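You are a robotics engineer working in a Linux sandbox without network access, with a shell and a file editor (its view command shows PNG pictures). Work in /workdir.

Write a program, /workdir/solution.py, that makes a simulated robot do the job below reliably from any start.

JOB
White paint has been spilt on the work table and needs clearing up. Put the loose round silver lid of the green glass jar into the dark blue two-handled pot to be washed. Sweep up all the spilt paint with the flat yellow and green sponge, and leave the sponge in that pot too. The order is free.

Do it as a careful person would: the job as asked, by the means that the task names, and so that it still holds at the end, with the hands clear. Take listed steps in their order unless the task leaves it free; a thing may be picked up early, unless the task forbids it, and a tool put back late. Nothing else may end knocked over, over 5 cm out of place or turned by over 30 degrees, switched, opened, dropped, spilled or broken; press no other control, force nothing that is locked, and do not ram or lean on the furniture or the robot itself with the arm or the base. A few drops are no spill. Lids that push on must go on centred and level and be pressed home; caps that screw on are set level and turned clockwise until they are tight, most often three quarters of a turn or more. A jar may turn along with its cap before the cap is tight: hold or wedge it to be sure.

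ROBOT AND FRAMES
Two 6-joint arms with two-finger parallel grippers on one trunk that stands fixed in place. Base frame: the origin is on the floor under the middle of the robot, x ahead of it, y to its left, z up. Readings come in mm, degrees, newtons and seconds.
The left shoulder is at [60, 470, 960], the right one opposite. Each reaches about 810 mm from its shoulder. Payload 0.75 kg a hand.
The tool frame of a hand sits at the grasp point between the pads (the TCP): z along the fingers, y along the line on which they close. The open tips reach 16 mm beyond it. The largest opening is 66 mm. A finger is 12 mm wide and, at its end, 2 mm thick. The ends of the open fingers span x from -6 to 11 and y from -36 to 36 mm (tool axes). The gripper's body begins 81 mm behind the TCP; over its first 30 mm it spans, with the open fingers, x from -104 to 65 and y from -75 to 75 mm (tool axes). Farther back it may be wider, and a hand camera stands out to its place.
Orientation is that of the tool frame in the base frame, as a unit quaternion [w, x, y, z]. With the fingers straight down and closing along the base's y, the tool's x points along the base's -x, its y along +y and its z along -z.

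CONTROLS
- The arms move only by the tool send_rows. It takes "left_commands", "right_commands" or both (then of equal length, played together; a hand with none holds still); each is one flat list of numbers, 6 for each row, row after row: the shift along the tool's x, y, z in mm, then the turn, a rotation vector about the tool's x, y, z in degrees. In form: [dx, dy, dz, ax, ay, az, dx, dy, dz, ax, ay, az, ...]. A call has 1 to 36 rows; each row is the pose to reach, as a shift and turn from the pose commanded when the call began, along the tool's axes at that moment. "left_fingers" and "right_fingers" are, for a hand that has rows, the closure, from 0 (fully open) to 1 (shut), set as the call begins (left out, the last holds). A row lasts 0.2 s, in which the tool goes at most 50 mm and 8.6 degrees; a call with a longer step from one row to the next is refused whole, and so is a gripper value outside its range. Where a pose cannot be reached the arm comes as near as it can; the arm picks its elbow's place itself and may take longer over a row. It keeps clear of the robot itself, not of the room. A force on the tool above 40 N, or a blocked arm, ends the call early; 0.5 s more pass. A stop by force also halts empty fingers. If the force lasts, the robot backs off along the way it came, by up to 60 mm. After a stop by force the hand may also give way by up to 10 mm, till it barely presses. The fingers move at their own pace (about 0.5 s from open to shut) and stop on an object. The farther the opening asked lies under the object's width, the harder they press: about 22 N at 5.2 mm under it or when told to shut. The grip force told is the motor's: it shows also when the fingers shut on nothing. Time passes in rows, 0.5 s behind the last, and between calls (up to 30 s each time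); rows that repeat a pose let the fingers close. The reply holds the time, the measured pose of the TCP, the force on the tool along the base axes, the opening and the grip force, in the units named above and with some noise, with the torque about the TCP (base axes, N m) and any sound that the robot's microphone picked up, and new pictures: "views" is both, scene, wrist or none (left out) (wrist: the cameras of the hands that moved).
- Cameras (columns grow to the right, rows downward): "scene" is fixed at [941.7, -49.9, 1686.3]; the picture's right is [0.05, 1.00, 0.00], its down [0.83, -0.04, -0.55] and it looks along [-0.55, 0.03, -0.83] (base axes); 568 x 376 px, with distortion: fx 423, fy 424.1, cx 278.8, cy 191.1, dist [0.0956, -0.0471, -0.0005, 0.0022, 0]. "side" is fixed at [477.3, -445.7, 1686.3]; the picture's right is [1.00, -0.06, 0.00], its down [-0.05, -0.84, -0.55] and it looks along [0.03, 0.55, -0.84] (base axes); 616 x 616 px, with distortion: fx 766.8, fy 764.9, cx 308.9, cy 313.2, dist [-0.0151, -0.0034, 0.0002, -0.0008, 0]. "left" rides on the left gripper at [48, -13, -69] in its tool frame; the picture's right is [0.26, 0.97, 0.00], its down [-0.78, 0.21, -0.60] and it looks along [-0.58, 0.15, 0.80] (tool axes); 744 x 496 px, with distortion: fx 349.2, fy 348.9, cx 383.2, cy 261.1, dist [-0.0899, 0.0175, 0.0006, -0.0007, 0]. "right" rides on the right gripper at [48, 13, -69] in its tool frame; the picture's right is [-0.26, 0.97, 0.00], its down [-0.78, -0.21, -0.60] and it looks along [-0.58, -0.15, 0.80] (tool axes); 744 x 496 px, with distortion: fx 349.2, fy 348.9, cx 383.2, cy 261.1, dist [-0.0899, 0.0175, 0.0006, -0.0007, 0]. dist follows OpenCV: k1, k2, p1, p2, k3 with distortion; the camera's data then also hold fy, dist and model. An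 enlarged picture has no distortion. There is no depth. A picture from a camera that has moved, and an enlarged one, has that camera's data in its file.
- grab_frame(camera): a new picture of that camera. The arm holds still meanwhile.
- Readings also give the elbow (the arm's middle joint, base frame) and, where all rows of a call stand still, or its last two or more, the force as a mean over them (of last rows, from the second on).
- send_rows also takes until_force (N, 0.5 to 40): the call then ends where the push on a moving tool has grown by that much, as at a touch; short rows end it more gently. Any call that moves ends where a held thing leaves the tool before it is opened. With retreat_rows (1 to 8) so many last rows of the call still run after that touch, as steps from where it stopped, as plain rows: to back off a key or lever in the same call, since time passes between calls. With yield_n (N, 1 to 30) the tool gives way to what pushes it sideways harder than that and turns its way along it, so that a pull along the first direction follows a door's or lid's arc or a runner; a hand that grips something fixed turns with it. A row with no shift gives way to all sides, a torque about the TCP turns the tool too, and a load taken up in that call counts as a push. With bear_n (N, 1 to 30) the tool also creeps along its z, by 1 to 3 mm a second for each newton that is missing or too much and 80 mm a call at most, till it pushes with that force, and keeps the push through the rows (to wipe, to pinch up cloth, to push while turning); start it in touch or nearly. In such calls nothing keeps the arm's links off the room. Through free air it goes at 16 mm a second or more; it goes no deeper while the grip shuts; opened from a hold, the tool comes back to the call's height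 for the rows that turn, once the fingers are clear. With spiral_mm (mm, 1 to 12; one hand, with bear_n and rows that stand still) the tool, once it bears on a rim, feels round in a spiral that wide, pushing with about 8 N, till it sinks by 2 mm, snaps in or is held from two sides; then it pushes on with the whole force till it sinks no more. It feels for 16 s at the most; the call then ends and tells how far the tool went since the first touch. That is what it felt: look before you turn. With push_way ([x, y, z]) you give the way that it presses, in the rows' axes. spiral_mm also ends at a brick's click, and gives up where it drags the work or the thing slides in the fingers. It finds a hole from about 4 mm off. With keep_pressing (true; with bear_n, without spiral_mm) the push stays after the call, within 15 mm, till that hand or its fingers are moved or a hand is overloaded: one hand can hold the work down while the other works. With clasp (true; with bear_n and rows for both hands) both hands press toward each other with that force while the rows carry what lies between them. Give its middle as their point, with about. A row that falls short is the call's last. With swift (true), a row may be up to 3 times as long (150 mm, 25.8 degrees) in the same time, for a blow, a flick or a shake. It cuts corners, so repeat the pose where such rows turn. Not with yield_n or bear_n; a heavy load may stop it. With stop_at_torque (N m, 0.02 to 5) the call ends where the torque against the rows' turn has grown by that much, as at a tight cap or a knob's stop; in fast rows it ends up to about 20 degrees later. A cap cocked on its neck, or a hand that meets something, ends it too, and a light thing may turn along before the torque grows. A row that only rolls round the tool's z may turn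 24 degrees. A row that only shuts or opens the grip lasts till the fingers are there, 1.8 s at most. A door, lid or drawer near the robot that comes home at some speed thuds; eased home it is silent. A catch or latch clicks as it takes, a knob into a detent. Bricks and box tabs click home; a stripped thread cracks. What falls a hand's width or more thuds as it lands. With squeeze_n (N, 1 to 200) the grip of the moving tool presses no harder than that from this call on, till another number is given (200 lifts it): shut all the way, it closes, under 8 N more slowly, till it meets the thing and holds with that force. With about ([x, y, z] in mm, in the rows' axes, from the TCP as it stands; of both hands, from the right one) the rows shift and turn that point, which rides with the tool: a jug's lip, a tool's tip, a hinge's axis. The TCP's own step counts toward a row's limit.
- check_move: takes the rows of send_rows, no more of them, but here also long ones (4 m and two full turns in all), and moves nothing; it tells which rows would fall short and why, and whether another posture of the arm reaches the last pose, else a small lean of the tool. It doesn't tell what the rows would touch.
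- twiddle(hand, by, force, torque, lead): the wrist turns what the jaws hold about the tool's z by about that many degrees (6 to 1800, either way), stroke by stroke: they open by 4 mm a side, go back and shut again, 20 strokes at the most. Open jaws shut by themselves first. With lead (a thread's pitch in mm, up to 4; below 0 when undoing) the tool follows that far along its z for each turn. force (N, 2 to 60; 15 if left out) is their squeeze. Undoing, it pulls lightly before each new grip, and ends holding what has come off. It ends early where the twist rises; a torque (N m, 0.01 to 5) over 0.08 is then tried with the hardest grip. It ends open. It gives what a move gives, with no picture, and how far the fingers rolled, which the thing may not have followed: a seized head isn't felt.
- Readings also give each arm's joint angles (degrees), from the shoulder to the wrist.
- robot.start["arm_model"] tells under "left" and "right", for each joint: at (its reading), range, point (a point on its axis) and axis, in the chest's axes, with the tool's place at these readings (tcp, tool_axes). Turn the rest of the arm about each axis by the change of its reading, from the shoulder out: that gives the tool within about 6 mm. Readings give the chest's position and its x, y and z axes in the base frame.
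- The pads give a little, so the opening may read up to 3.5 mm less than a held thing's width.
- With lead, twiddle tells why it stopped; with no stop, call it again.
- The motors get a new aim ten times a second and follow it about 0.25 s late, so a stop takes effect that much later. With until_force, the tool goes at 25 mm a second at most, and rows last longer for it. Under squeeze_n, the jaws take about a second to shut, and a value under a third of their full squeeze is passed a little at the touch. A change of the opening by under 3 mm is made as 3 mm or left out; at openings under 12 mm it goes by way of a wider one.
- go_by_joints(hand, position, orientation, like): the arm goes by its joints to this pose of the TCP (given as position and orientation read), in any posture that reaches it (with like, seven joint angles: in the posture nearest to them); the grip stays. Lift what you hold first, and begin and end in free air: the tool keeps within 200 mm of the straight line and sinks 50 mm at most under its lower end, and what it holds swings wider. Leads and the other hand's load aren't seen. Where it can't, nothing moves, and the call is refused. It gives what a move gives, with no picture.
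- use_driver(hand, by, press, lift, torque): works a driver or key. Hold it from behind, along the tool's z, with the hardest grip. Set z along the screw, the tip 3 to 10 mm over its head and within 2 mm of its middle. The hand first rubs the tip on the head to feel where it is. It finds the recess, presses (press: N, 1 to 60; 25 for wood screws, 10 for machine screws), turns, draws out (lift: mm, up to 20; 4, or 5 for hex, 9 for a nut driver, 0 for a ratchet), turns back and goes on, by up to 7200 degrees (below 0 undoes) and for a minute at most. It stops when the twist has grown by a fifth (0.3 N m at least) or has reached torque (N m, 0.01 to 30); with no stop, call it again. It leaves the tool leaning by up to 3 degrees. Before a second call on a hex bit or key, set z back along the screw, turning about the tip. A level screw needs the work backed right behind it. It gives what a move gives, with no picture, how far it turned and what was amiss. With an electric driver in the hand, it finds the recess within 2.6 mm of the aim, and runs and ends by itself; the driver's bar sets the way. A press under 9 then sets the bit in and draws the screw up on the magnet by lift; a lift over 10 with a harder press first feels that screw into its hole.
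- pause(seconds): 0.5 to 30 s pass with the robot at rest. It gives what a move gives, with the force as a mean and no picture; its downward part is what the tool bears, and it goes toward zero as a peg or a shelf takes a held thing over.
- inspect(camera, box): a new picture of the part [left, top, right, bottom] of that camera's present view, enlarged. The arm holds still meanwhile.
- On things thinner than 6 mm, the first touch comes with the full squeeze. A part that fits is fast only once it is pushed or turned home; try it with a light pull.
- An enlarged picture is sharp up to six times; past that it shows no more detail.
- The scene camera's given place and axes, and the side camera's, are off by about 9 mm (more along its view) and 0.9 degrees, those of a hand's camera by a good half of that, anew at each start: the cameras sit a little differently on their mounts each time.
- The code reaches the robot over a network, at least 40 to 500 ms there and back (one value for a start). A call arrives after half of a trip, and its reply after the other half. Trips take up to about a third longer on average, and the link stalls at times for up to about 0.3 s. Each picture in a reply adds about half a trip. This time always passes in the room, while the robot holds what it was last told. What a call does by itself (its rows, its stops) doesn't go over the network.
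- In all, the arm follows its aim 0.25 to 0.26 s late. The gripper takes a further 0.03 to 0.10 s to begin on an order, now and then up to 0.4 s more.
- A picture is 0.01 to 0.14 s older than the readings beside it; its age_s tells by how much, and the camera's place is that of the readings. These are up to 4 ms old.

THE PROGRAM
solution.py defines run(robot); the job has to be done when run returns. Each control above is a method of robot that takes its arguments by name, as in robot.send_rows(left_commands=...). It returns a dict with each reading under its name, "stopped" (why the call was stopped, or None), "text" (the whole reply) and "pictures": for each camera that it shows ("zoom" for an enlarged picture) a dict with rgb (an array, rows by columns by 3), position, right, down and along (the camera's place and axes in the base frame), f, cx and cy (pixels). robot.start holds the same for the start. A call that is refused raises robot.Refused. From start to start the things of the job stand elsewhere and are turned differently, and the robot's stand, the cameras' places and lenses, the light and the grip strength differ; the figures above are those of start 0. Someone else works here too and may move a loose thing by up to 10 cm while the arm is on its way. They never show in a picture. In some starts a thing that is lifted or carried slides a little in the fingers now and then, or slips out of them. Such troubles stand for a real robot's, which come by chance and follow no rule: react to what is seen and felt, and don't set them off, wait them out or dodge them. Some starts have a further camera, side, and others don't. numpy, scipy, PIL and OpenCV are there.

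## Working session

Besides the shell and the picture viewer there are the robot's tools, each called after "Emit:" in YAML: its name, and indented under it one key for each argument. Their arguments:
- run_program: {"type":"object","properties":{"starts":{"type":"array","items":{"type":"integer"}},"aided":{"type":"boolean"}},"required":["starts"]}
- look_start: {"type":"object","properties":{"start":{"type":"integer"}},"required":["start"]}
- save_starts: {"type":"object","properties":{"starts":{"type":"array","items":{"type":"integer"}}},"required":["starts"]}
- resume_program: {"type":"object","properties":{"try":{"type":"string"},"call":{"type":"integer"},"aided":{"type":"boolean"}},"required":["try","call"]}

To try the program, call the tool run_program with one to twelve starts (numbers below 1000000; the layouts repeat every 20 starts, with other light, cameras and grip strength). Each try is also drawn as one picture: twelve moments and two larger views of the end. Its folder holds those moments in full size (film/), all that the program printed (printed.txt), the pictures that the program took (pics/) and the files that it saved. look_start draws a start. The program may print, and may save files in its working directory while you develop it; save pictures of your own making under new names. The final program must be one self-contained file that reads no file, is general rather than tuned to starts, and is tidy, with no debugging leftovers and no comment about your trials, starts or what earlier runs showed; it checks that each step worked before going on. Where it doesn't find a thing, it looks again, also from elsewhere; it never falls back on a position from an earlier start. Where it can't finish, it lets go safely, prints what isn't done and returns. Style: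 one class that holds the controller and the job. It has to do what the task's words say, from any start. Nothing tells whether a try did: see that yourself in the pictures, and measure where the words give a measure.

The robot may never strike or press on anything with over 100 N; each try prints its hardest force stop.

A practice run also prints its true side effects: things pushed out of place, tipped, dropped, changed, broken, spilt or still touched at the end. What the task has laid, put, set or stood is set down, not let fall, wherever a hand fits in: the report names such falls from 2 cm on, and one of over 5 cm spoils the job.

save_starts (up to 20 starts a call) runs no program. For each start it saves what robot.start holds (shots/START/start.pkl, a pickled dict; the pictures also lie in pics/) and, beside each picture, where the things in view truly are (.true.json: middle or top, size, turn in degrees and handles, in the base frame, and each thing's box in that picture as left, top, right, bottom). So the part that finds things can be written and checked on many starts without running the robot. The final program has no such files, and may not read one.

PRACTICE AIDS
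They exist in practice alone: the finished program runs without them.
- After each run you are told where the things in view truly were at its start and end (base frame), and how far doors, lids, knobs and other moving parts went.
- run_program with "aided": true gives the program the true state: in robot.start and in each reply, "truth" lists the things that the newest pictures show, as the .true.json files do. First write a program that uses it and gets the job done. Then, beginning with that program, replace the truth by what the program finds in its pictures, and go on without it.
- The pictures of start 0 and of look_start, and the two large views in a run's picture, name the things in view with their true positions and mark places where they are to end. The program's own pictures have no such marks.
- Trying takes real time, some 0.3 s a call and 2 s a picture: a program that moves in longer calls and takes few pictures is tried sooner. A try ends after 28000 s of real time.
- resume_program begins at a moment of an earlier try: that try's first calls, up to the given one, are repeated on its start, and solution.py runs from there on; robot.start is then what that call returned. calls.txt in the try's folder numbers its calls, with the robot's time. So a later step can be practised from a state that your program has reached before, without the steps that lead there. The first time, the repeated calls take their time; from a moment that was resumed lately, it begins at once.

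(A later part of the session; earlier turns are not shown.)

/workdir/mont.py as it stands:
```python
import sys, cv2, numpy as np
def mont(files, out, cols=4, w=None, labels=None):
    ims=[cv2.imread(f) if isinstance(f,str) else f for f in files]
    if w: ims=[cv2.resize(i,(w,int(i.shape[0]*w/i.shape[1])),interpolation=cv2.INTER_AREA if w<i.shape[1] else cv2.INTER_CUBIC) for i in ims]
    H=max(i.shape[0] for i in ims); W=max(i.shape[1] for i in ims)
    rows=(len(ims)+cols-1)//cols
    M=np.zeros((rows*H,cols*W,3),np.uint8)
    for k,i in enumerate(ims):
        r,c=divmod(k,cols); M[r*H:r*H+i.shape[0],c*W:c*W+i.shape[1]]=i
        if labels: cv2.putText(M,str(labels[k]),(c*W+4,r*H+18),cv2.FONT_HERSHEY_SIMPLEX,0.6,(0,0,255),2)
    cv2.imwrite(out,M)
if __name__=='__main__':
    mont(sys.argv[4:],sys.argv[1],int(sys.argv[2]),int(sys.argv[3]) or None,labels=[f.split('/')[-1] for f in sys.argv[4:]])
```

Emit:
run_program:
  starts: [0,3,7,9,13,14,17,16]
  aided: true

```text
start 0: the program ran to its end; ended at 52 s after 40 calls; force stops 0; side effects: none; picture: runs/004_start0/film.png
truly, at the start (base frame, mm): jar lid middle [590.0, 180.0, 867.0], turned 90.0 degrees; enamel dye pot middle [611.0, 17.0, 910.0], turned 174.0 degrees; sponge middle [600.0, -140.0, 876.0]
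truly, at the end (base frame, mm): jar lid middle [590.0, 180.0, 867.0], turned 90.0 degrees; enamel dye pot middle [611.0, 17.0, 910.0], turned 174.0 degrees; sponge middle [600.0, -140.0, 876.0]; pigment jar middle [714.0, 214.0, 914.0], turned 19.0 degrees; plywood hang tag middle [800.0, 179.0, 862.0], turned -101.0 degrees; badge blank middle [810.0, -70.0, 863.0], turned -90.0 degrees; plywood hang tag middle [850.0, 209.0, 862.0], turned -79.0 degrees; badge blank middle [840.0, -145.0, 863.0], turned -90.0 degrees; badge blank middle [810.0, -220.0, 863.0], turned -90.0 degrees; pattern weight middle [950.0, 10.0, 880.0], turned -144.0 degrees; plywood hang tag middle [900.0, 239.0, 862.0], turned -75.0 degrees
4 -0. ] F [0.5, 2.2, 7.0] w 65.9 0.0  
go r t 7.3 p [ 562.  -330.5  946.9] e [ 2.  -0.5 -3.1] [0.5 0.2 0. ] F [-18.9, -5.1, -4.2] w 65.9 0.0  
grip r t 9.2 p [ 561.9 -330.7  947.4] e [0. 0. 0.] [0. 0. 0.] F [-9.4, -2.9, 0.6] w 33.0 0.0  
grip r t 11.2 p [ 562.4 -330.9  947.2] e [0. 0. 0.] [0. 0. 0.] F [-4.6, -1.8, 2.4] w 0.0 17.3  
grip r t 14.2 p [ 562.4 -330.9  947. ] e [0. 0. 0.] [0. 0. 0.] F [2.2, 0.7, 0.6] w 65.8 0.0  
tilt 20
go r t 16.7 p [ 547.  -139.4  999.1] e [-0.5  0.6 -5.1] [-0.4 -0.3 -0.2] F [-19.7, -16.4, -7.3] w 65.8 0.0  
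go r t 17.9 p [ 548.6 -140.5 1002.4] e [ 1.1 -0.5 -1.8] [-0.2  0.1 -0.2] F [-19.7, -14.8, -8.4] w 65.8 0.0  
go r t 19.9 p [ 572.3 -140.   935.5] e [ 0.8  0.  -2.9] [-0.2  0.1  0.1] F [2.7, 2.8, 5.4] w 65.8 0.1  
go r t 21.1 p [ 571.6 -140.6  934.4] e [ 0.1 -0.6 -4. ] [-0.1  0.4 -0.2] F [7.0, 4.9, -1.8] w 65.8 0.1  
go r t 22.4 p [ 569.2 -138.3  931.6] e [-2.3  1.7 -6.8] [-0.4  0.5  0.4] F [23.0, 16.4, 1.0] w 65.8 0.0  
go r t 26.0 p [ 416.7 -252.1 1102.9] e [-3.3 -2.1  2.9] [ 0.1  0.  -0.2] F [13.7, 9.4, 4.0] w 65.8 0.0  
go l t 29.0 p [ 472.7  251.1 1116.7] e [ 2.7  1.1 -3.3] [-0.5  0.6  0.1] F [-14.6, 7.1, -7.4] w 65.9 0.0  
go l t 31.7 p [562.1 194.6 997.6] e [ 1.6 -1.6 -5. ] [ 0.3  0.4 -0.3] F [-20.6, 11.3, -4.7] w 65.9 0.1  
go l t 32.9 p [561.6 193.3 995.1] e [ 1.1 -2.9 -7.5] [ 0.   0.6 -0.3] F [17.9, -11.3, 3.3] w 65.9 0.1  
go l t 34.9 p [578.4 188.3 930.6] e [0.9 1.5 0.5] [0.  0.1 0.3] F [1.9, -1.9, 5.9] w 65.9 0.0  
go l t 36.1 p [577.4 186.7 928.3] e [-0.1 -0.1 -1.8] [ 0.1 -0.2 -0. ] F [5.4, -3.1, 5.5] w 65.9 0.0  
go l t 37.3 p [579.3 187.8 930.9] e [1.8 1.  0.8] [ 0.1 -0.2 -0. ] F [-21.5, 11.7, -4.4] w 65.9 0.0  
grip l t 39.4 p [579.6 188.  930.8] e [0. 0. 0.] [0. 0. 0.] F [-3.2, 0.7, 2.6] w 33.0 0.0  
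grip l t 41.3 p [579.8 188.1 930.8] e [0. 0. 0.] [0. 0. 0.] F [-17.3, 9.0, -2.8] w 0.0 16.9  
grip l t 43.4 p [579.8 188.3 930.5] e [0. 0. 0.] [0. 0. 0.] F [-2.5, 1.7, 2.6] w 65.8 0.0  
go l t 45.4 p [ 553.7  210.7 1050.3] e [-0.3  1.1 -0.6] [0.1 0.  0.1] F [6.4, -3.1, -3.8] w 65.8 0.0  
go l t 47.6 p [ 522.5   87.8 1063. ] e [-1.  -1.2  3. ] [-0.  -0.8  0.1] F [-16.3, 14.1, -8.0] w 65.8 0.1  
go l t 48.7 p [ 523.7   87.8 1060.9] e [ 0.2 -1.2  0.9] [ 0.2 -0.3  0.1] F [-18.9, 15.2, -9.4] w 65.8 0.1  
go l t 50.7 p [ 566.5   52.2 1010.7] e [ 0.5 -1.8  0.7] [-0.3 -0.1  0.1] F [-23.2, 17.8, -8.0] w 65.8 0.1  
go l t 51.9 p [ 567.3   52.8 1011.1] e [ 1.3 -1.2  1.1] [-0.3 -0.1 -0.3] F [8.3, -8.4, 1.9] w 65.8 0.1

start 3: the program ran to its end; ended at 61 s after 40 calls; force stops 0; side effects: none; picture: runs/004_start3/film.png
truly, at the start (base frame, mm): jar lid middle [590.0, 280.0, 867.0], turned 90.0 degrees; enamel dye pot middle [655.0, 120.0, 910.0], turned -180.0 degrees; sponge middle [586.0, -32.0, 876.0]
truly, at the end (base frame, mm): jar lid middle [590.0, 280.0, 867.0], turned 90.0 degrees; enamel dye pot middle [655.0, 120.0, 910.0], turned -180.0 degrees; sponge middle [586.0, -32.0, 876.0]; pigment jar middle [691.0, 316.0, 914.0], turned 164.0 degrees; badge blank middle [810.0, 30.0, 863.0], turned -90.0 degrees; plywood hang tag middle [800.0, 279.0, 862.0], turned -101.0 degrees; plywood hang tag middle [850.0, 309.0, 862.0], turned -79.0 degrees; badge blank middle [840.0, -45.0, 863.0], turned -90.0 degrees; badge blank middle [810.0, -120.0, 863.0], turned -90.0 degrees; pattern weight middle [950.0, 110.0, 880.0], turned -144.0 degrees; plywood hang tag middle [900.0, 339.0, 862.0], turned -75.0 degrees; pattern weight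 middle [1025.0, 130.0, 880.0], turned 2.0 degrees; coat button middle [800.0, -235.0, 862.0], turned 142.0 degrees; hole punch ram middle [1038.0, 280.0, 989.0], slid to -0.0 (shut 0.0, open 42.0); hole punch lever middle [1030.0, 280.0, 1133.0], turned to -0.0 degrees (shut 0.0, open 43.0); coat button middle [835.0, -235.0, 862.0], turned -48.0 degrees
truly, parts that move: hole punch ram slides from 0 (shut) to 42 (open) mm: -0 at the start, -0 to -0 on the way, -0 at the end; hole punch lever turns from 0 (shut) to 43 (open) degrees: -0 at the start, -0 to -0 on the way, -0 at the end
0.1  0.5 -0.1] F [2.2, 1.3, 6.1] w 66.0 0.0  
go r t 8.4 p [ 561.4 -333.4  945.7] e [ 1.4 -3.4 -4.3] [ 0.2  0.5 -0.2] F [-18.7, -4.5, -1.8] w 66.0 0.1  
grip r t 10.7 p [ 561.  -333.8  945.7] e [0. 0. 0.] [0. 0. 0.] F [-18.0, -4.6, -3.8] w 33.0 0.0  
grip r t 13.1 p [ 561.2 -333.4  945.6] e [0. 0. 0.] [0. 0. 0.] F [-6.8, -1.0, 0.8] w 0.0 22.2  
grip r t 15.5 p [ 561.  -334.3  945.7] e [0. 0. 0.] [0. 0. 0.] F [-18.6, -4.7, -2.8] w 65.8 0.1  
tilt 32
go r t 19.0 p [511.6 -50.9 987.3] e [ 0.  -0.6 -4.9] [-0.7  0.2 -0.2] F [-15.5, -19.5, -5.3] w 65.8 0.0  
go r t 20.4 p [513.4 -50.5 987.4] e [ 1.8 -0.2 -4.8] [-0.3 -0.2 -0.1] F [2.1, 4.2, -3.0] w 65.8 0.0  
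go r t 22.6 p [548.2 -40.8 931.6] e [ 0.9 -0.3 -1.3] [ 0.2 -0.3 -0.2] F [-18.5, -18.2, -1.8] w 65.8 0.0  
go r t 24.1 p [548.  -38.8 933.1] e [0.7 1.7 0.2] [ 0.4 -0.2  0.4] F [-19.8, -19.8, -2.0] w 65.8 0.0  
go r t 25.4 p [547.8 -40.6 933.3] e [ 0.5 -0.1  0.4] [-0.1 -0.   0.2] F [-11.8, -12.5, -0.2] w 65.8 0.1  
go r t 29.5 p [ 418.9 -251.9 1097.4] e [-1.1 -1.9 -2.6] [ 0.3  0.5 -0.1] F [11.9, 8.0, 3.6] w 65.8 0.0  
go l t 34.5 p [ 471.2  250.2 1112.5] e [ 1.2  0.2 -7.5] [1.3 0.8 0.1] F [-15.9, 9.9, -12.2] w 66.0 0.2  
go l t 37.4 p [559.1 291.  994.5] e [ 0.8 -0.4 -8.1] [0.6 0.8 0.2] F [-16.0, 5.5, -2.8] w 66.0 0.2  
go l t 38.7 p [558.3 291.6 990.6] e [ -0.    0.2 -12. ] [0.1 1.2 0.2] F [19.1, -7.1, 5.0] w 66.0 0.1  
go l t 41.0 p [574.5 284.9 927.8] e [-2.1  0.1 -2.3] [ 0.3  0.4 -0.3] F [2.6, 0.0, 7.0] w 66.0 0.1  
go l t 42.3 p [577.7 286.1 929.7] e [ 1.1  1.3 -0.4] [-0.3  0.   0.1] F [-17.8, 5.8, -2.0] w 66.0 0.0  
go l t 43.6 p [577.3 285.4 930.5] e [0.7 0.6 0.4] [ 0.1 -0.1  0.1] F [-5.1, 2.5, -8.2] w 66.0 0.1  
grip l t 45.9 p [577.3 285.  931.9] e [0. 0. 0.] [0. 0. 0.] F [-4.3, 1.3, -6.1] w 33.0 0.0  
grip l t 48.3 p [577.7 284.6 932.8] e [0. 0. 0.] [0. 0. 0.] F [-1.6, 0.9, -5.7] w 0.0 23.0  
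grip l t 50.8 p [577.9 284.5 933.9] e [0. 0. 0.] [0. 0. 0.] F [9.1, -2.6, -1.3] w 66.0 0.1  
go l t 52.9 p [ 549.6  304.3 1043.2] e [-0.2  0.7 -7.7] [0.1 0.5 0.6] F [-0.1, -0.9, -7.8] w 66.0 0.1  
go l t 55.2 p [ 578.   164.  1064.6] e [ 0.8 -1.8  4.6] [ 0.3 -1.  -0.5] F [-22.1, 12.8, -7.9] w 66.0 0.0  
go l t 56.5 p [ 577.8  165.5 1059.7] e [ 0.6 -0.3 -0.3] [-0.1 -0.  -0.3] F [4.5, -3.3, 6.9] w 66.0 0.1  
go l t 58.9 p [ 623.   136.4 1013.8] e [-1.6 -1.5  3.8] [0.1 0.2 0.2] F [-21.8, 12.9, -5.6] w 66.0 0.1  
go l t 60.3 p [625.  137.4 998.6] e [  0.4  -0.5 -11.4] [0.4 0.9 0.3] F [16.6, -10.5, 1.9] w 66.0 0.0

start 7: the program ran to its end; ended at 46 s after 40 calls; force stops 0; side effects: none; picture: runs/004_start7/film.png
truly, at the start (base frame, mm): jar lid middle [590.0, 230.0, 867.0], turned 90.0 degrees; enamel dye pot middle [682.0, 67.0, 910.0], turned -178.0 degrees; sponge middle [600.0, -90.0, 876.0]
truly, at the end (base frame, mm): jar lid middle [590.0, 230.0, 867.0], turned 90.0 degrees; enamel dye pot middle [682.0, 67.0, 910.0], turned -178.0 degrees; sponge middle [600.0, -90.0, 876.0]; plywood hang tag middle [800.0, 229.0, 862.0], turned -101.0 degrees; badge blank middle [810.0, -20.0, 863.0], turned -90.0 degrees; pigment jar middle [693.0, 395.0, 914.0], turned 125.0 degrees; plywood hang tag middle [850.0, 259.0, 862.0], turned -79.0 degrees; badge blank middle [840.0, -95.0, 863.0], turned -90.0 degrees; plywood hang tag middle [900.0, 289.0, 862.0], turned -75.0 degrees; pattern weight middle [950.0, 60.0, 880.0], turned -144.0 degrees; badge blank middle [810.0, -170.0, 863.0], turned -90.0 degrees; pattern weight middle [1025.0, 80.0, 880.0], turned 2.0 degrees; hole punch ram middle [1038.0, 230.0, 989.0], slid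 to -0.0 (shut 0.0, open 42.0); embossing folder middle [840.0, 470.0, 862.0], turned 90.0 degrees
truly, parts that move: hole punch ram slides from 0 (shut) to 42 (open) mm: -0 at the start, -0 to -0 on the way, -0 at the end; hole punch lever turns from 0 (shut) to 43 (open) degrees: -0 at the start, -0 to -0 on the way, -0 at the end
 -0.3] F [4.2, 2.5, 7.5] w 65.9 0.1  
go r t 6.5 p [ 562.  -331.2  945.3] e [ 2.  -1.2 -4.7] [0.5 0.6 0.1] F [-23.6, -6.4, -5.2] w 65.9 0.2  
grip r t 8.1 p [ 562.2 -332.   945.4] e [0. 0. 0.] [0. 0. 0.] F [-19.4, -4.9, -3.3] w 33.1 0.0  
grip r t 9.6 p [ 561.4 -331.7  945.7] e [0. 0. 0.] [0. 0. 0.] F [-22.4, -6.1, -4.5] w 0.0 26.4  
grip r t 11.3 p [ 561.7 -331.8  945.7] e [0. 0. 0.] [0. 0. 0.] F [-9.8, -2.0, 1.8] w 65.7 0.1  
tilt 26
go r t 14.2 p [537.  -90.3 991.6] e [ 2.  -0.3 -7.2] [-0.6 -0.  -0.1] F [-23.0, -21.8, -9.3] w 65.7 0.0  
go r t 15.2 p [536.  -90.5 994.2] e [ 1.  -0.5 -4.6] [-0.7 -0.  -0.2] F [15.0, 13.8, 2.7] w 65.7 0.1  
go r t 16.7 p [566.4 -90.7 935.5] e [ 0.7 -0.7 -0.4] [ 0.1 -0.  -0.1] F [-21.1, -17.3, -2.1] w 65.7 0.1  
go r t 17.7 p [565.4 -88.8 935.6] e [-0.3  1.2 -0.3] [-0.1  0.1 -0. ] F [-7.3, -7.1, 1.3] w 65.7 0.1  
go r t 18.7 p [567.  -90.7 932.6] e [ 1.3 -0.7 -3.3] [-0.1 -0.   0.1] F [10.5, 11.5, -0.4] w 65.7 0.0  
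go r t 21.8 p [ 418.5 -253.7 1099.6] e [-1.5 -3.7 -0.4] [ 0.5 -0.1 -0.2] F [11.5, 8.4, 4.7] w 65.7 0.1  
go l t 26.4 p [ 470.1  248.5 1111.3] e [ 0.1 -1.5 -8.7] [ 1.6  0.7 -0.1] F [-15.6, 9.3, -12.2] w 65.9 0.0  
go l t 28.5 p [559.8 242.5 992.4] e [  0.5  -1.4 -10.2] [0.5 0.7 0.3] F [-19.5, 7.4, -4.7] w 65.9 0.1  
go l t 29.5 p [560.3 243.9 995.3] e [ 1.   0.  -7.3] [ 0.1  1.  -0.1] F [-6.0, 3.0, -8.3] w 65.9 0.1  
go l t 31.1 p [576.2 234.1 928.4] e [-0.8 -1.8 -1.7] [-0.  -0.  -0.3] F [4.7, -1.6, 6.8] w 65.9 0.1  
go l t 32.0 p [577.9 236.6 928.6] e [ 0.9  0.7 -1.5] [ 0.1  0.2 -0.1] F [-19.7, 7.8, -3.3] w 65.9 0.1  
go l t 33.0 p [576.7 233.9 928.1] e [-0.3 -2.  -2. ] [ 0.1  0.  -0.1] F [20.8, -9.6, 2.2] w 65.9 0.1  
grip l t 34.6 p [576.2 233.9 928. ] e [0. 0. 0.] [0. 0. 0.] F [6.8, -1.4, -3.9] w 33.1 0.0  
grip l t 36.3 p [575.9 233.4 926.3] e [0. 0. 0.] [0. 0. 0.] F [19.2, -8.6, 0.2] w 0.0 25.5  
grip l t 38.0 p [575.8 233.7 926.4] e [0. 0. 0.] [0. 0. 0.] F [19.9, -9.4, 0.0] w 65.9 0.0  
go l t 40.0 p [ 552.1  255.8 1054.1] e [1.2 0.5 3.2] [-0.3 -0.1  0.3] F [7.0, -3.2, -4.6] w 65.9 0.1  
go l t 41.8 p [ 563.5  141.7 1067.2] e [-0.  -2.   7.2] [ 0.  -0.8 -0.3] F [-19.8, 14.4, -9.7] w 65.9 0.1  
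go l t 42.8 p [ 565.4  143.3 1062. ] e [ 1.9 -0.4  2. ] [-0.3 -0.6  0.1] F [5.7, -3.6, 7.6] w 65.9 0.0  
go l t 44.4 p [ 613.1  113.8 1015.7] e [ 3.4 -0.   5.7] [-0.6 -0.5  0.3] F [-11.8, 8.0, -2.0] w 65.9 0.0  
go l t 45.4 p [ 609.   112.2 1005.5] e [-0.7 -1.6 -4.5] [ 0.4  0.4 -0.1] F [21.9, -13.6, 7.0] w 65.9 0.0

start 9: the program ran to its end; ended at 45 s after 40 calls; force stops 0; side effects: none; picture: runs/004_start9/film.png
truly, at the start (base frame, mm): jar lid middle [590.0, 230.0, 867.0], turned 90.0 degrees; enamel dye pot middle [655.0, 70.0, 910.0], turned -180.0 degrees; sponge middle [642.0, -82.0, 876.0]
truly, at the end (base frame, mm): jar lid middle [590.0, 230.0, 867.0], turned 90.0 degrees; enamel dye pot middle [655.0, 70.0, 910.0], turned -180.0 degrees; sponge middle [642.0, -82.0, 876.0]; plywood hang tag middle [800.0, 229.0, 862.0], turned -101.0 degrees; badge blank middle [810.0, -20.0, 863.0], turned -90.0 degrees; pigment jar middle [717.0, 352.0, 914.0], turned -158.0 degrees; plywood hang tag middle [850.0, 259.0, 862.0], turned -79.0 degrees; badge blank middle [840.0, -95.0, 863.0], turned -90.0 degrees; badge blank middle [810.0, -170.0, 863.0], turned -90.0 degrees; pattern weight middle [950.0, 60.0, 880.0], turned -144.0 degrees; plywood hang tag middle [900.0, 289.0, 862.0], turned -75.0 degrees; pattern weight middle [1025.0, 80.0, 880.0], turned 2.0 degrees
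 0.3 -0.1] F [-1.8, 0.0, 5.0] w 66.0 0.1  
go r t 6.5 p [ 564.9 -330.2  946.7] e [ 4.9 -0.2 -3.3] [ 0.1  0.2 -0.1] F [-20.9, -4.9, -2.9] w 66.0 0.1  
grip r t 8.0 p [ 565.4 -330.1  946.5] e [0. 0. 0.] [0. 0. 0.] F [-19.7, -4.2, -4.1] w 33.0 0.2  
grip r t 9.5 p [ 565.6 -330.2  946.3] e [0. 0. 0.] [0. 0. 0.] F [4.9, 1.7, 4.2] w 0.0 23.7  
grip r t 12.2 p [ 565.2 -330.2  945.7] e [0. 0. 0.] [0. 0. 0.] F [9.5, 2.0, 3.5] w 65.5 0.1  
tilt 42
go r t 15.2 p [547.3 -79.7 975.9] e [ 0.3  0.4 -2.7] [-0.4  0.2  0.1] F [-8.6, -10.7, 0.1] w 65.5 0.1  
go r t 16.2 p [547.  -79.2 976.4] e [-0.   0.9 -2.2] [-0.5  0.2 -0. ] F [-1.7, -3.3, -3.1] w 65.5 0.1  
go r t 17.7 p [594.6 -80.1 923.3] e [ 0.7  1.  -3.3] [-0.  -0.3 -0.2] F [-18.8, -16.8, 0.2] w 65.5 0.1  
go r t 18.8 p [593.4 -83.2 919. ] e [-0.5 -2.1 -7.6] [-0.7  0.9 -0.1] F [15.9, 16.3, 0.1] w 65.5 0.0  
go r t 19.8 p [592.  -81.1 917.7] e [-1.9  0.  -8.9] [-0.6  0.8  0.4] F [22.0, 22.3, -2.3] w 65.5 0.1  
go r t 23.3 p [ 419.9 -252.5 1106.2] e [-0.1 -2.5  6.2] [ 0.8 -0.5  0.1] F [2.2, 2.2, -6.9] w 65.5 0.1  
go l t 26.1 p [ 473.   250.1 1117.6] e [ 3.   0.1 -2.4] [-0.2  0.6  0.1] F [-16.7, 8.6, -9.9] w 66.0 0.1  
go l t 28.2 p [ 563.7  244.2 1001. ] e [ 4.4  0.3 -1.6] [-0.3  0.5  0.3] F [-21.5, 8.2, -4.4] w 66.0 0.1  
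go l t 29.2 p [563.3 243.2 991.6] e [  4.   -0.7 -11. ] [0.3 0.5 0.2] F [21.7, -9.9, 3.8] w 66.0 0.1  
go l t 30.8 p [578.7 235.5 937.1] e [ 1.7 -0.4  7. ] [-0.1 -1.  -0.1] F [4.5, -1.1, 6.8] w 66.0 0.2  
go l t 31.7 p [575.7 235.1 926.7] e [-1.3 -0.8 -3.4] [ 0.1  0.4 -0.3] F [-9.2, 4.5, 0.2] w 66.0 0.0  
go l t 32.7 p [580.8 236.7 934.3] e [3.8 0.8 4.2] [-0.2 -0.5  0.2] F [-9.4, 4.6, -6.9] w 66.0 0.1  
grip l t 34.2 p [581.3 237.1 934.8] e [0. 0. 0.] [0. 0. 0.] F [-6.5, 2.3, -6.0] w 33.0 0.0  
grip l t 35.8 p [582.2 237.8 935.4] e [0. 0. 0.] [0. 0. 0.] F [-7.6, 3.3, -7.4] w 0.0 24.3  
grip l t 37.5 p [582.2 237.5 935.8] e [0. 0. 0.] [0. 0. 0.] F [9.3, -4.7, 0.6] w 66.0 0.0  
go l t 39.3 p [ 552.7  258.4 1045.5] e [ 1.4  2.4 -5.4] [-0.1  0.3  0. ] F [-1.4, 0.9, -9.2] w 66.0 0.1  
go l t 41.1 p [ 555.2  135.3 1064. ] e [-2.7  0.   4. ] [-0.1 -0.9 -0.3] F [-5.6, 5.7, -0.1] w 66.0 0.1  
go l t 42.1 p [ 559.7  134.7 1060.3] e [ 1.8 -0.6  0.3] [-0.1 -0.3  0.1] F [-23.1, 14.9, -10.2] w 66.0 0.0  
go l t 43.6 p [ 606.   104.9 1009.8] e [ 2.4  0.3 -0.2] [-0.  -0.2  0.2] F [-28.0, 19.6, -9.4] w 66.0 0.0  
go l t 44.7 p [ 603.5  101.8 1007.6] e [-0.1 -2.8 -2.4] [-0.1  0.2 -0.2] F [8.9, -6.1, 1.6] w 66.0 0.0

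start 13: the program ran to its end; ended at 59 s after 40 calls; force stops 0; side effects: none; picture: runs/004_start13/film.png
truly, at the start (base frame, mm): jar lid middle [590.0, 230.0, 867.0], turned 90.0 degrees; enamel dye pot middle [655.0, 70.0, 910.0], turned -180.0 degrees; sponge middle [661.0, -83.0, 876.0]
truly, at the end (base frame, mm): jar lid middle [590.0, 230.0, 867.0], turned 90.0 degrees; enamel dye pot middle [655.0, 70.0, 910.0], turned -180.0 degrees; sponge middle [661.0, -83.0, 876.0]; plywood hang tag middle [800.0, 229.0, 862.0], turned -101.0 degrees; badge blank middle [810.0, -20.0, 863.0], turned -90.0 degrees; pigment jar middle [660.0, 379.0, 914.0], turned -101.0 degrees; plywood hang tag middle [850.0, 259.0, 862.0], turned -79.0 degrees; badge blank middle [840.0, -95.0, 863.0], turned -90.0 degrees; pattern weight middle [950.0, 60.0, 880.0], turned -144.0 degrees; badge blank middle [810.0, -170.0, 863.0], turned -90.0 degrees; plywood hang tag middle [900.0, 289.0, 862.0], turned -75.0 degrees; pattern weight middle [1025.0, 80.0, 880.0], turned 2.0 degrees
truly, parts that move: badge press ram slides from 0 (shut) to 42 (open) mm: -0 at the start, -0 to -0 on the way, -0 at the end
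 F [2.4, 1.6, 7.2] w 66.1 0.0  
go r t 8.0 p [ 560.3 -331.   944.9] e [ 0.3 -1.  -5.1] [ 0.3  0.8 -0.2] F [-23.4, -7.0, -6.3] w 66.1 0.1  
grip r t 10.2 p [ 560.7 -331.   944.8] e [0. 0. 0.] [0. 0. 0.] F [-4.5, -0.5, 1.3] w 32.9 0.0  
grip r t 12.4 p [ 560.5 -332.1  945.1] e [0. 0. 0.] [0. 0. 0.] F [-22.3, -6.8, -4.0] w 0.0 26.1  
grip r t 14.8 p [ 560.8 -332.1  945. ] e [0. 0. 0.] [0. 0. 0.] F [-0.4, -0.1, 3.1] w 66.1 0.0  
tilt 42
go r t 17.9 p [566.6 -93.6 973.1] e [-0.1  0.1 -5.5] [-0.5  0.3 -0.1] F [-17.3, -16.4, -1.7] w 66.1 0.0  
go r t 19.2 p [566.8 -92.1 974.5] e [ 0.1  1.6 -4.1] [-0.5 -0.1  0.3] F [-5.4, -6.1, -6.4] w 66.1 0.2  
go r t 21.5 p [613.9 -87.8 925.2] e [ 0.7  0.1 -1.4] [ 0.2 -0.   0. ] F [-21.3, -17.5, -1.0] w 66.1 0.1  
go r t 22.7 p [613.3 -85.6 928. ] e [0.1 2.3 1.4] [ 0.2 -0.2  0.2] F [1.6, -0.7, -5.0] w 66.1 0.1  
go r t 24.1 p [614.1 -88.  926.1] e [ 0.9 -0.1 -0.5] [ 0.4 -0.1 -0.1] F [18.6, 16.4, 2.1] w 66.1 0.0  
go r t 28.4 p [ 418.7 -252.6 1098. ] e [-1.3 -2.6 -2. ] [ 0.6 -0.1 -0.1] F [14.0, 9.7, 4.7] w 66.1 0.1  
go l t 33.2 p [ 471.1  247.9 1111.8] e [ 1.1 -2.1 -8.2] [1.2 0.8 0. ] F [-16.7, 10.1, -12.5] w 66.1 0.1  
go l t 36.1 p [560.1 243.4 991.8] e [  0.8  -0.5 -10.8] [ 0.6  1.  -0. ] F [-20.7, 8.0, -5.5] w 66.1 0.1  
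go l t 37.4 p [559.8 243.4 990.8] e [  0.5  -0.5 -11.8] [ 0.7  1.1 -0.2] F [16.1, -7.2, 2.0] w 66.1 0.1  
go l t 39.5 p [575.8 236.7 928.8] e [-1.2  0.8 -1.3] [ 0.  -0.   0.3] F [4.5, -2.2, 7.0] w 66.1 0.1  
go l t 40.8 p [576.  235.8 927.3] e [-1.  -0.1 -2.8] [-0.   0.4  0.4] F [-22.6, 9.3, -5.1] w 66.1 0.1  
go l t 42.1 p [577.2 236.9 928.3] e [ 0.2  1.  -1.8] [ 0.1  0.3 -0.2] F [-6.0, 1.5, -7.2] w 66.1 0.1  
grip l t 44.4 p [577.7 237.2 929.4] e [0. 0. 0.] [0. 0. 0.] F [9.1, -3.1, -3.4] w 32.9 0.0  
grip l t 46.6 p [578.2 237.6 930. ] e [0. 0. 0.] [0. 0. 0.] F [9.8, -4.1, -1.4] w 0.0 25.8  
grip l t 49.1 p [578.7 236.9 931.2] e [0. 0. 0.] [0. 0. 0.] F [16.4, -5.8, 0.1] w 66.1 0.1  
go l t 51.2 p [ 550.8  255.8 1045.9] e [-0.5 -0.2 -5. ] [ 0.1  0.8 -0. ] F [-1.7, -0.2, -8.7] w 66.1 0.1  
go l t 53.2 p [ 555.1  132.3 1063.6] e [-2.8 -3.   3.6] [-0.  -0.2 -0.4] F [-19.2, 14.2, -8.7] w 66.1 0.2  
go l t 54.5 p [ 556.9  133.6 1058.9] e [-1.  -1.7 -1.1] [ 0.  -0.2 -0. ] F [5.2, -4.3, 7.8] w 66.1 0.1  
go l t 56.7 p [ 604.7  104.2 1008.5] e [ 1.1 -0.4 -1.5] [ 0.  -0.1  0.1] F [-28.7, 17.8, -9.4] w 66.1 0.1  
go l t 58.0 p [ 603.6  105.2 1006.7] e [ 0.   0.6 -3.3] [0.2 0.4 0.1] F [21.4, -15.4, 6.7] w 66.1 0.0

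start 14: the program ran to its end; ended at 57 s after 40 calls; force stops 0; side effects: none; picture: runs/004_start14/film.png
truly, at the start (base frame, mm): jar lid middle [590.0, 230.0, 867.0], turned 90.0 degrees; enamel dye pot middle [655.0, 70.0, 910.0], turned -180.0 degrees; sponge middle [573.0, -84.0, 876.0]
truly, at the end (base frame, mm): jar lid middle [590.0, 230.0, 867.0], turned 90.0 degrees; enamel dye pot middle [655.0, 70.0, 910.0], turned -180.0 degrees; sponge middle [573.0, -84.0, 876.0]; plywood hang tag middle [800.0, 229.0, 862.0], turned -101.0 degrees; badge blank middle [810.0, -20.0, 863.0], turned -90.0 degrees; plywood hang tag middle [850.0, 259.0, 862.0], turned -79.0 degrees; badge blank middle [840.0, -95.0, 863.0], turned -90.0 degrees; pattern weight middle [950.0, 60.0, 880.0], turned -144.0 degrees; badge blank middle [810.0, -170.0, 863.0], turned -90.0 degrees; plywood hang tag middle [900.0, 289.0, 862.0], turned -75.0 degrees; pigment jar middle [668.0, 469.0, 914.0], turned -108.0 degrees; pattern weight middle [1025.0, 80.0, 880.0], turned 2.0 degrees
 0.   0.7 -0.2] F [2.7, 1.9, 7.2] w 66.0 0.1  
go r t 7.7 p [ 561.  -330.2  945.8] e [ 1.  -0.2 -4.2] [0.2 0.5 0. ] F [-21.7, -5.0, -4.5] w 66.0 0.0  
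grip r t 9.8 p [ 561.4 -330.3  945.5] e [0. 0. 0.] [0. 0. 0.] F [-10.1, -3.5, -0.4] w 33.1 0.1  
grip r t 11.9 p [ 561.  -330.4  945.4] e [0. 0. 0.] [0. 0. 0.] F [-19.8, -5.1, -4.5] w 0.0 25.9  
grip r t 15.0 p [ 562.  -330.7  945.4] e [0. 0. 0.] [0. 0. 0.] F [1.2, 0.0, 0.7] w 66.0 0.1  
tilt 24
go r t 18.2 p [513.4 -78.6 996.8] e [ 1.   0.1 -4. ] [-0.3  0.5  0.2] F [-20.7, -22.8, -7.8] w 66.0 0.1  
go r t 19.4 p [512.9 -78.6 992.4] e [ 0.5  0.1 -8.4] [-0.8  0.3 -0.3] F [20.7, 21.8, 6.5] w 66.0 0.0  
go r t 21.5 p [541.8 -82.8 935.4] e [ 1.1 -1.3 -1.4] [-0.  -0.  -0.7] F [6.9, 8.1, 5.0] w 66.0 0.1  
go r t 22.7 p [539.  -79.8 932.3] e [-1.7  1.7 -4.5] [-0.1  0.3  0.1] F [24.2, 23.7, 3.5] w 66.0 0.1  
go r t 23.9 p [542.4 -82.8 939.3] e [ 1.7 -1.3  2.5] [ 0.  -0.   0.2] F [7.8, 8.4, -4.3] w 66.0 0.1  
go r t 27.6 p [ 417.4 -252.4 1102.6] e [-2.6 -2.4  2.6] [ 0.8 -0.5 -0.1] F [14.3, 9.9, 5.8] w 66.0 0.0  
go l t 32.4 p [ 469.4  247.5 1110.3] e [-0.6 -2.5 -9.7] [ 1.5  1.1 -0. ] F [-17.2, 10.8, -12.6] w 66.0 0.1  
go l t 35.1 p [560.7 243.1 993. ] e [ 1.4 -0.8 -9.6] [0.7 1.  0.2] F [-21.0, 9.5, -5.8] w 66.0 0.1  
go l t 36.3 p [560.7 243.8 986.4] e [  1.4  -0.1 -16.2] [ 0.7  1.  -0.3] F [25.6, -12.5, 4.9] w 66.0 0.0  
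go l t 38.4 p [579.  235.5 932.3] e [ 2.  -0.4  2.2] [-0.1 -0.4  0. ] F [4.3, -2.0, 6.6] w 66.0 0.1  
go l t 39.6 p [577.3 236.1 928.6] e [ 0.3  0.2 -1.5] [-0.1 -0.   0. ] F [20.5, -10.3, 3.6] w 66.0 0.1  
go l t 40.9 p [577.3 235.9 930.7] e [0.3 0.  0.6] [0.1 0.1 0. ] F [-1.8, 0.5, -5.0] w 66.0 0.1  
grip l t 43.0 p [577.5 235.9 931.8] e [0. 0. 0.] [0. 0. 0.] F [6.5, -3.1, -2.0] w 33.1 0.1  
grip l t 45.0 p [577.9 235.8 933.9] e [0. 0. 0.] [0. 0. 0.] F [-8.1, 4.6, -6.8] w 0.0 25.8  
grip l t 47.5 p [578.  235.8 935.2] e [0. 0. 0.] [0. 0. 0.] F [-5.2, 3.4, -5.4] w 66.0 0.1  
go l t 49.5 p [ 551.4  256.6 1044.7] e [ 0.1  0.6 -6.2] [ 0.1  0.4 -0.1] F [5.9, -3.2, -4.7] w 66.0 0.0  
go l t 51.5 p [ 556.3  134.3 1063.1] e [-1.6 -1.   3.1] [ 0.2 -0.5 -0.6] F [-20.2, 14.8, -8.3] w 66.0 0.1  
go l t 52.8 p [ 558.3  135.  1060.3] e [ 0.4 -0.3  0.3] [-0.1 -0.1  0.2] F [-21.1, 12.9, -10.5] w 66.0 0.1  
go l t 54.9 p [ 604.4  104.8 1006.4] e [ 0.8  0.2 -3.6] [0.2 0.2 0.2] F [-27.6, 17.8, -9.8] w 66.0 0.1  
go l t 56.2 p [ 603.6  104.6 1014.1] e [0.  0.  4.1] [ 0.   0.  -0.3] F [-14.8, 9.5, -10.3] w 66.0 0.0

start 17: the program ran to its end; ended at 48 s after 40 calls; force stops 0; side effects: none; picture: runs/004_start17/film.png
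truly, at the start (base frame, mm): jar lid middle [590.0, 230.0, 867.0], turned 90.0 degrees; enamel dye pot middle [655.0, 70.0, 910.0], turned -180.0 degrees; sponge middle [600.0, -90.0, 876.0]
truly, at the end (base frame, mm): jar lid middle [590.0, 230.0, 867.0], turned 90.0 degrees; enamel dye pot middle [655.0, 70.0, 910.0], turned -180.0 degrees; sponge middle [600.0, -90.0, 876.0]; pigment jar middle [616.0, 357.0, 914.0], turned -148.0 degrees; plywood hang tag middle [800.0, 229.0, 862.0], turned -101.0 degrees; badge blank middle [810.0, -20.0, 863.0], turned -90.0 degrees; plywood hang tag middle [850.0, 259.0, 862.0], turned -79.0 degrees; badge blank middle [840.0, -95.0, 863.0], turned -90.0 degrees; badge blank middle [810.0, -170.0, 863.0], turned -90.0 degrees; pattern weight middle [950.0, 60.0, 880.0], turned -144.0 degrees; plywood hang tag middle [900.0, 289.0, 862.0], turned -75.0 degrees; pattern weight middle [1025.0, 80.0, 880.0], turned 2.0 degrees
 F [2.1, 1.0, 5.8] w 66.0 0.1  
go r t 7.1 p [ 563.3 -334.   946.7] e [ 3.3 -4.  -3.3] [ 0.2  0.4 -0.1] F [-20.3, -5.2, -5.4] w 66.0 0.1  
grip r t 8.8 p [ 563.4 -334.1  946.7] e [0. 0. 0.] [0. 0. 0.] F [-5.6, -1.5, 1.0] w 33.0 0.1  
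grip r t 10.6 p [ 563.5 -334.1  946.6] e [0. 0. 0.] [0. 0. 0.] F [-12.0, -1.7, -1.8] w 0.0 25.6  
grip r t 12.5 p [ 563.7 -334.2  946.6] e [0. 0. 0.] [0. 0. 0.] F [-10.9, -3.0, -0.6] w 66.0 0.1  
tilt 26
go r t 15.6 p [534.2 -89.3 992.4] e [-0.8  0.7 -6.4] [-0.9  0.3  0.2] F [-19.3, -20.4, -8.1] w 66.0 0.2  
go r t 16.6 p [537.5 -89.8 993.2] e [ 2.5  0.2 -5.6] [-0.2 -0.  -0.3] F [15.5, 15.6, 3.1] w 66.0 0.1  
go r t 18.4 p [566.7 -90.6 938.2] e [ 1.  -0.6  2.3] [ 0.  -0.2  0. ] F [-21.0, -17.7, -2.3] w 66.0 0.1  
go r t 19.4 p [565.4 -90.5 931.3] e [-0.3 -0.5 -4.6] [-0.1  0.3  0.1] F [4.7, 4.9, 5.4] w 66.0 0.0  
go r t 20.5 p [566.8 -90.4 940.8] e [ 1.1 -0.4  4.9] [ 0.2 -0.2 -0.4] F [-2.7, -0.7, -4.7] w 66.0 0.1  
go r t 23.8 p [ 418.2 -250.4 1098.9] e [-1.8 -0.4 -1.1] [0.3 0.  0.2] F [13.1, 8.9, 5.4] w 66.0 0.1  
go l t 26.8 p [ 472.3  250.8 1116. ] e [ 2.3  0.8 -4. ] [-0.5  0.6  0.2] F [-16.4, 7.6, -10.1] w 66.0 0.0  
go l t 29.1 p [561.3 245.1 997.5] e [ 2.   1.2 -5.1] [-0.1  0.1  0.3] F [-19.3, 7.8, -5.9] w 66.0 0.0  
go l t 30.2 p [ 561.2  243.8 1001.4] e [ 1.9 -0.1 -1.2] [-0.   0.1  0. ] F [-2.4, 2.3, -7.1] w 66.0 0.1  
go l t 31.9 p [578.6 234.4 930.7] e [ 1.6 -1.5  0.6] [-0.1 -0.3 -0.1] F [3.5, -0.1, 5.0] w 66.0 0.1  
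go l t 33.0 p [578.5 237.  929.9] e [ 1.5  1.1 -0.2] [ 0.  -0.1  0. ] F [10.0, -5.0, -0.7] w 66.0 0.1  
go l t 34.3 p [576.2 235.8 927.6] e [-0.8 -0.1 -2.5] [-0.   0.3  0.1] F [21.9, -8.6, 2.1] w 66.0 0.1  
grip l t 36.0 p [576.1 235.7 927.8] e [0. 0. 0.] [0. 0. 0.] F [12.1, -4.3, -1.1] w 33.0 0.1  
grip l t 37.8 p [575.9 235.5 928. ] e [0. 0. 0.] [0. 0. 0.] F [11.1, -4.5, -0.8] w 0.0 26.1  
grip l t 39.7 p [575.9 235.7 928.2] e [0. 0. 0.] [0. 0. 0.] F [16.0, -5.9, 0.8] w 66.0 0.0  
go l t 41.8 p [ 553.3  257.9 1049.5] e [ 2.   1.9 -1.4] [-0.2  0.2  0.1] F [-1.9, 0.0, -9.1] w 66.0 0.0  
go l t 43.7 p [ 559.8  135.5 1066.1] e [1.9 0.2 6.1] [-0.2 -0.6  0.1] F [-6.2, 5.0, -0.6] w 66.0 0.1  
go l t 44.8 p [ 559.3  134.4 1065.4] e [ 1.4 -0.9  5.4] [-0.1 -0.8  0. ] F [19.3, -12.2, 9.3] w 66.0 0.1  
go l t 46.7 p [ 601.3  104.5 1008.1] e [-2.3 -0.1 -1.9] [ 0.1  0.1 -0. ] F [-27.2, 16.3, -9.0] w 66.0 0.0  
go l t 47.8 p [ 603.9  104.6 1009.3] e [ 0.3  0.  -0.7] [ 0.   0.2 -0.1] F [-16.3, 10.9, -3.9] w 66.0 0.1

start 16: the program ran to its end; ended at 59 s after 40 calls; force stops 0; side effects: none; picture: runs/004_start16/film.png
truly, at the start (base frame, mm): jar lid middle [590.0, 230.0, 867.0], turned 90.0 degrees; enamel dye pot middle [655.0, 70.0, 910.0], turned -180.0 degrees; sponge middle [594.0, -79.0, 876.0]
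truly, at the end (base frame, mm): jar lid middle [590.0, 230.0, 867.0], turned 90.0 degrees; enamel dye pot middle [655.0, 70.0, 910.0], turned -180.0 degrees; sponge middle [594.0, -79.0, 876.0]; pigment jar middle [630.0, 310.0, 914.0], turned 4.0 degrees; plywood hang tag middle [800.0, 229.0, 862.0], turned -101.0 degrees; badge blank middle [810.0, -20.0, 863.0], turned -90.0 degrees; plywood hang tag middle [850.0, 259.0, 862.0], turned -79.0 degrees; badge blank middle [840.0, -95.0, 863.0], turned -90.0 degrees; badge blank middle [810.0, -170.0, 863.0], turned -90.0 degrees; pattern weight middle [950.0, 60.0, 880.0], turned -144.0 degrees; plywood hang tag middle [900.0, 289.0, 862.0], turned -75.0 degrees; pattern weight middle [1025.0, 80.0, 880.0], turned 2.0 degrees
.2] F [1.3, 0.9, 6.7] w 65.9 0.1  
go r t 8.3 p [ 560.4 -330.9  943.5] e [ 0.4 -0.9 -6.5] [ 0.3  0.3 -0.1] F [-13.9, -3.1, -1.3] w 65.9 0.1  
grip r t 10.6 p [ 560.  -331.2  941.7] e [0. 0. 0.] [0. 0. 0.] F [-18.9, -5.6, -3.8] w 33.0 0.0  
grip r t 12.9 p [ 560.1 -331.3  941.7] e [0. 0. 0.] [0. 0. 0.] F [-4.1, -0.9, 1.8] w 0.0 23.0  
grip r t 15.4 p [ 560.2 -331.4  941.4] e [0. 0. 0.] [0. 0. 0.] F [-3.4, -0.8, 2.5] w 65.8 0.1  
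tilt 28
go r t 18.7 p [525.  -74.7 993.6] e [-0.1  0.2 -3.2] [-0.6  0.1  0. ] F [-18.8, -22.2, -7.2] w 65.8 0.1  
go r t 20.0 p [526.  -76.2 990. ] e [ 0.9 -1.3 -6.8] [-0.5  0.5 -0.1] F [19.4, 21.6, 6.3] w 65.8 0.3  
go r t 22.3 p [561.  -78.3 939.5] e [ 3.1 -1.2  4.5] [ 0.1 -0.5 -0. ] F [-14.1, -12.2, -0.8] w 65.8 0.0  
go r t 23.7 p [558.  -77.  933.2] e [ 0.1  0.1 -1.8] [-0.1 -0.1  0.3] F [21.9, 21.2, 2.4] w 65.8 0.0  
go r t 25.0 p [557.1 -76.  934.7] e [-0.8  1.1 -0.3] [0.3 0.2 0.1] F [-14.5, -15.2, -3.1] w 65.8 0.0  
go r t 29.1 p [ 418.6 -252.9 1101.2] e [-1.4 -2.9  1.2] [ 0.3 -0.1  0.1] F [13.5, 10.6, 6.2] w 65.8 0.1  
go l t 32.2 p [ 472.9  251.5 1115.9] e [ 2.9  1.5 -4.1] [-0.4  0.7  0.2] F [-16.6, 7.6, -10.3] w 65.9 0.0  
go l t 35.2 p [561.6 246.  996. ] e [ 2.3  2.1 -6.6] [-0.3  0.6  0.1] F [-21.6, 8.3, -6.9] w 65.9 0.1  
go l t 36.5 p [ 560.8  245.6 1000.7] e [ 1.5  1.7 -1.9] [0.3 0.6 0. ] F [-8.7, 5.0, -8.3] w 65.9 0.0  
go l t 38.8 p [577.9 235.  930.8] e [ 0.9 -0.9  0.7] [-0.1 -0.1  0. ] F [5.6, -1.7, 6.1] w 65.9 0.0  
go l t 40.1 p [576.2 235.4 927.4] e [-0.8 -0.5 -2.7] [0.2 0.2 0. ] F [22.2, -9.6, 1.9] w 65.9 0.0  
go l t 41.4 p [577.9 236.1 930. ] e [ 0.9  0.2 -0.1] [-0.2 -0.3  0. ] F [3.0, -2.7, -5.5] w 65.9 0.0  
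grip l t 43.8 p [578.1 235.9 931.3] e [0. 0. 0.] [0. 0. 0.] F [-4.1, 0.4, -8.7] w 33.0 0.1  
grip l t 46.1 p [578.5 236.1 932.7] e [0. 0. 0.] [0. 0. 0.] F [-1.5, 0.3, -7.9] w 0.0 22.8  
grip l t 48.7 p [579.1 236.  934.2] e [0. 0. 0.] [0. 0. 0.] F [4.6, -2.5, -4.4] w 65.9 0.1  
go l t 50.9 p [ 550.2  257.8 1049.2] e [-1.1  1.8 -1.7] [-0.1  0.2 -0. ] F [-2.0, 0.2, -8.9] w 65.9 0.0  
go l t 53.0 p [ 558.   133.3 1064.9] e [ 0.1 -2.   4.9] [-0.1 -0.7 -0.1] F [-21.5, 15.8, -9.8] w 65.9 0.1  
go l t 54.3 p [ 559.3  135.1 1060.4] e [ 1.4 -0.2  0.4] [ 0.1 -0.6 -0.1] F [7.5, -6.2, 8.6] w 65.9 0.1  
go l t 56.5 p [ 604.4  103.6 1014.4] e [ 0.8 -1.   4.4] [-0.3 -0.5 -0.1] F [-28.7, 19.3, -10.2] w 65.9 0.1  
go l t 57.9 p [ 604.8  103.7 1014.8] e [ 1.2 -0.9  4.8] [-0.5 -0.5  0.2] F [-4.0, 3.2, -4.3] w 65.9 0.1
```

```bash
cd /workdir; ls runs; cut -c1-150 runs/*_start3/printed.txt
```

```text
002_start5
003_start5
004_start0
004_start13
004_start14
004_start16
004_start17
004_start3
004_start7
004_start9
go r t 2.8 p [ 472.  -200.7 1118.7] e [ 2.  -0.7 -1.3] [ 0.4  0.5 -0.3] F [-17.8, -11.1, -11.1] w 66.0 0.2  
go r t 5.7 p [ 543.2 -262.6 1025.7] e [ 3.2 -2.6 -4.3] [ 0.1  0.5 -0.1] F [2.2, 1.3, 6.1] w 66.0 0.0  
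go r t 8.4 p [ 561.4 -333.4  945.7] e [ 1.4 -3.4 -4.3] [ 0.2  0.5 -0.2] F [-18.7, -4.5, -1.8] w 66.0 0.1  
grip r t 10.7 p [ 561.  -333.8  945.7] e [0. 0. 0.] [0. 0. 0.] F [-18.0, -4.6, -3.8] w 33.0 0.0  
grip r t 13.1 p [ 561.2 -333.4  945.6] e [0. 0. 0.] [0. 0. 0.] F [-6.8, -1.0, 0.8] w 0.0 22.2  
grip r t 15.5 p [ 561.  -334.3  945.7] e [0. 0. 0.] [0. 0. 0.] F [-18.6, -4.7, -2.8] w 65.8 0.1  
tilt 32
go r t 19.0 p [511.6 -50.9 987.3] e [ 0.  -0.6 -4.9] [-0.7  0.2 -0.2] F [-15.5, -19.5, -5.3] w 65.8 0.0  
go r t 20.4 p [513.4 -50.5 987.4] e [ 1.8 -0.2 -4.8] [-0.3 -0.2 -0.1] F [2.1, 4.2, -3.0] w 65.8 0.0  
go r t 22.6 p [548.2 -40.8 931.6] e [ 0.9 -0.3 -1.3] [ 0.2 -0.3 -0.2] F [-18.5, -18.2, -1.8] w 65.8 0.0  
go r t 24.1 p [548.  -38.8 933.1] e [0.7 1.7 0.2] [ 0.4 -0.2  0.4] F [-19.8, -19.8, -2.0] w 65.8 0.0  
go r t 25.4 p [547.8 -40.6 933.3] e [ 0.5 -0.1  0.4] [-0.1 -0.   0.2] F [-11.8, -12.5, -0.2] w 65.8 0.1  
go r t 29.5 p [ 418.9 -251.9 1097.4] e [-1.1 -1.9 -2.6] [ 0.3  0.5 -0.1] F [11.9, 8.0, 3.6] w 65.8 0.0  
go l t 34.5 p [ 471.2  250.2 1112.5] e [ 1.2  0.2 -7.5] [1.3 0.8 0.1] F [-15.9, 9.9, -12.2] w 66.0 0.2  
go l t 37.4 p [559.1 291.  994.5] e [ 0.8 -0.4 -8.1] [0.6 0.8 0.2] F [-16.0, 5.5, -2.8] w 66.0 0.2  
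go l t 38.7 p [558.3 291.6 990.6] e [ -0.    0.2 -12. ] [0.1 1.2 0.2] F [19.1, -7.1, 5.0] w 66.0 0.1  
go l t 41.0 p [574.5 284.9 927.8] e [-2.1  0.1 -2.3] [ 0.3  0.4 -0.3] F [2.6, 0.0, 7.0] w 66.0 0.1  
go l t 42.3 p [577.7 286.1 929.7] e [ 1.1  1.3 -0.4] [-0.3  0.   0.1] F [-17.8, 5.8, -2.0] w 66.0 0.0  
go l t 43.6 p [577.3 285.4 930.5] e [0.7 0.6 0.4] [ 0.1 -0.1  0.1] F [-5.1, 2.5, -8.2] w 66.0 0.1  
grip l t 45.9 p [577.3 285.  931.9] e [0. 0. 0.] [0. 0. 0.] F [-4.3, 1.3, -6.1] w 33.0 0.0  
grip l t 48.3 p [577.7 284.6 932.8] e [0. 0. 0.] [0. 0. 0.] F [-1.6, 0.9, -5.7] w 0.0 23.0  
grip l t 50.8 p [577.9 284.5 933.9] e [0. 0. 0.] [0. 0. 0.] F [9.1, -2.6, -1.3] w 66.0 0.1  
go l t 52.9 p [ 549.6  304.3 1043.2] e [-0.2  0.7 -7.7] [0.1 0.5 0.6] F [-0.1, -0.9, -7.8] w 66.0 0.1  
go l t 55.2 p [ 578.   164.  1064.6] e [ 0.8 -1.8  4.6] [ 0.3 -1.  -0.5] F [-22.1, 12.8, -7.9] w 66.0 0.0  
go l t 56.5 p [ 577.8  165.5 1059.7] e [ 0.6 -0.3 -0.3] [-0.1 -0.  -0.3] F [4.5, -3.3, 6.9] w 66.0 0.1  
go l t 58.9 p [ 623.   136.4 1013.8] e [-1.6 -1.5  3.8] [0.1 0.2 0.2] F [-21.8, 12.9, -5.6] w 66.0 0.1  
go l t 60.3 p [625.  137.4 998.6] e [  0.4  -0.5 -11.4] [0.4 0.9 0.3] F [16.6, -10.5, 1.9] w 66.0 0.0  
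```

```bash
cd /workdir; cat > dev/data.py <<'E'
import pickle,glob,numpy as np,cv2,sys
sys.path.insert(0,'/workdir'); sys.path.insert(0,'/workdir/dev')
from mont import mont
np.set_printoptions(suppress=True, precision=2, linewidth=200)
def load(run):
    log=pickle.load(open(run+'/log.pkl','rb')); out={}
    for tag,rep,last,cmd in log:
        for cam,p in rep.get('pictures',{}).items(): out[cam,tag]=(p,last,rep.get('truth'))
    return out
def bgr(p): return np.ascontiguousarray(p['rgb'][:,:,::-1])
E
python3 - <<'E'
import sys; sys.path.insert(0,'dev')
from data import *
ims=[];lab=[]
for s in (0,7,9,13,14,16):
    d=load(f'runs/004_start{s}')
    for k in [('right','survey'),('right','far'),('right','near'),('left','far'),('left','pot')]:
        ims.append(bgr(d[k][0])); lab.append(f'{s} {k[1]}')
mont(ims,'view/a.png',5,w=400,labels=lab)
E
```

```text
(no output)
```

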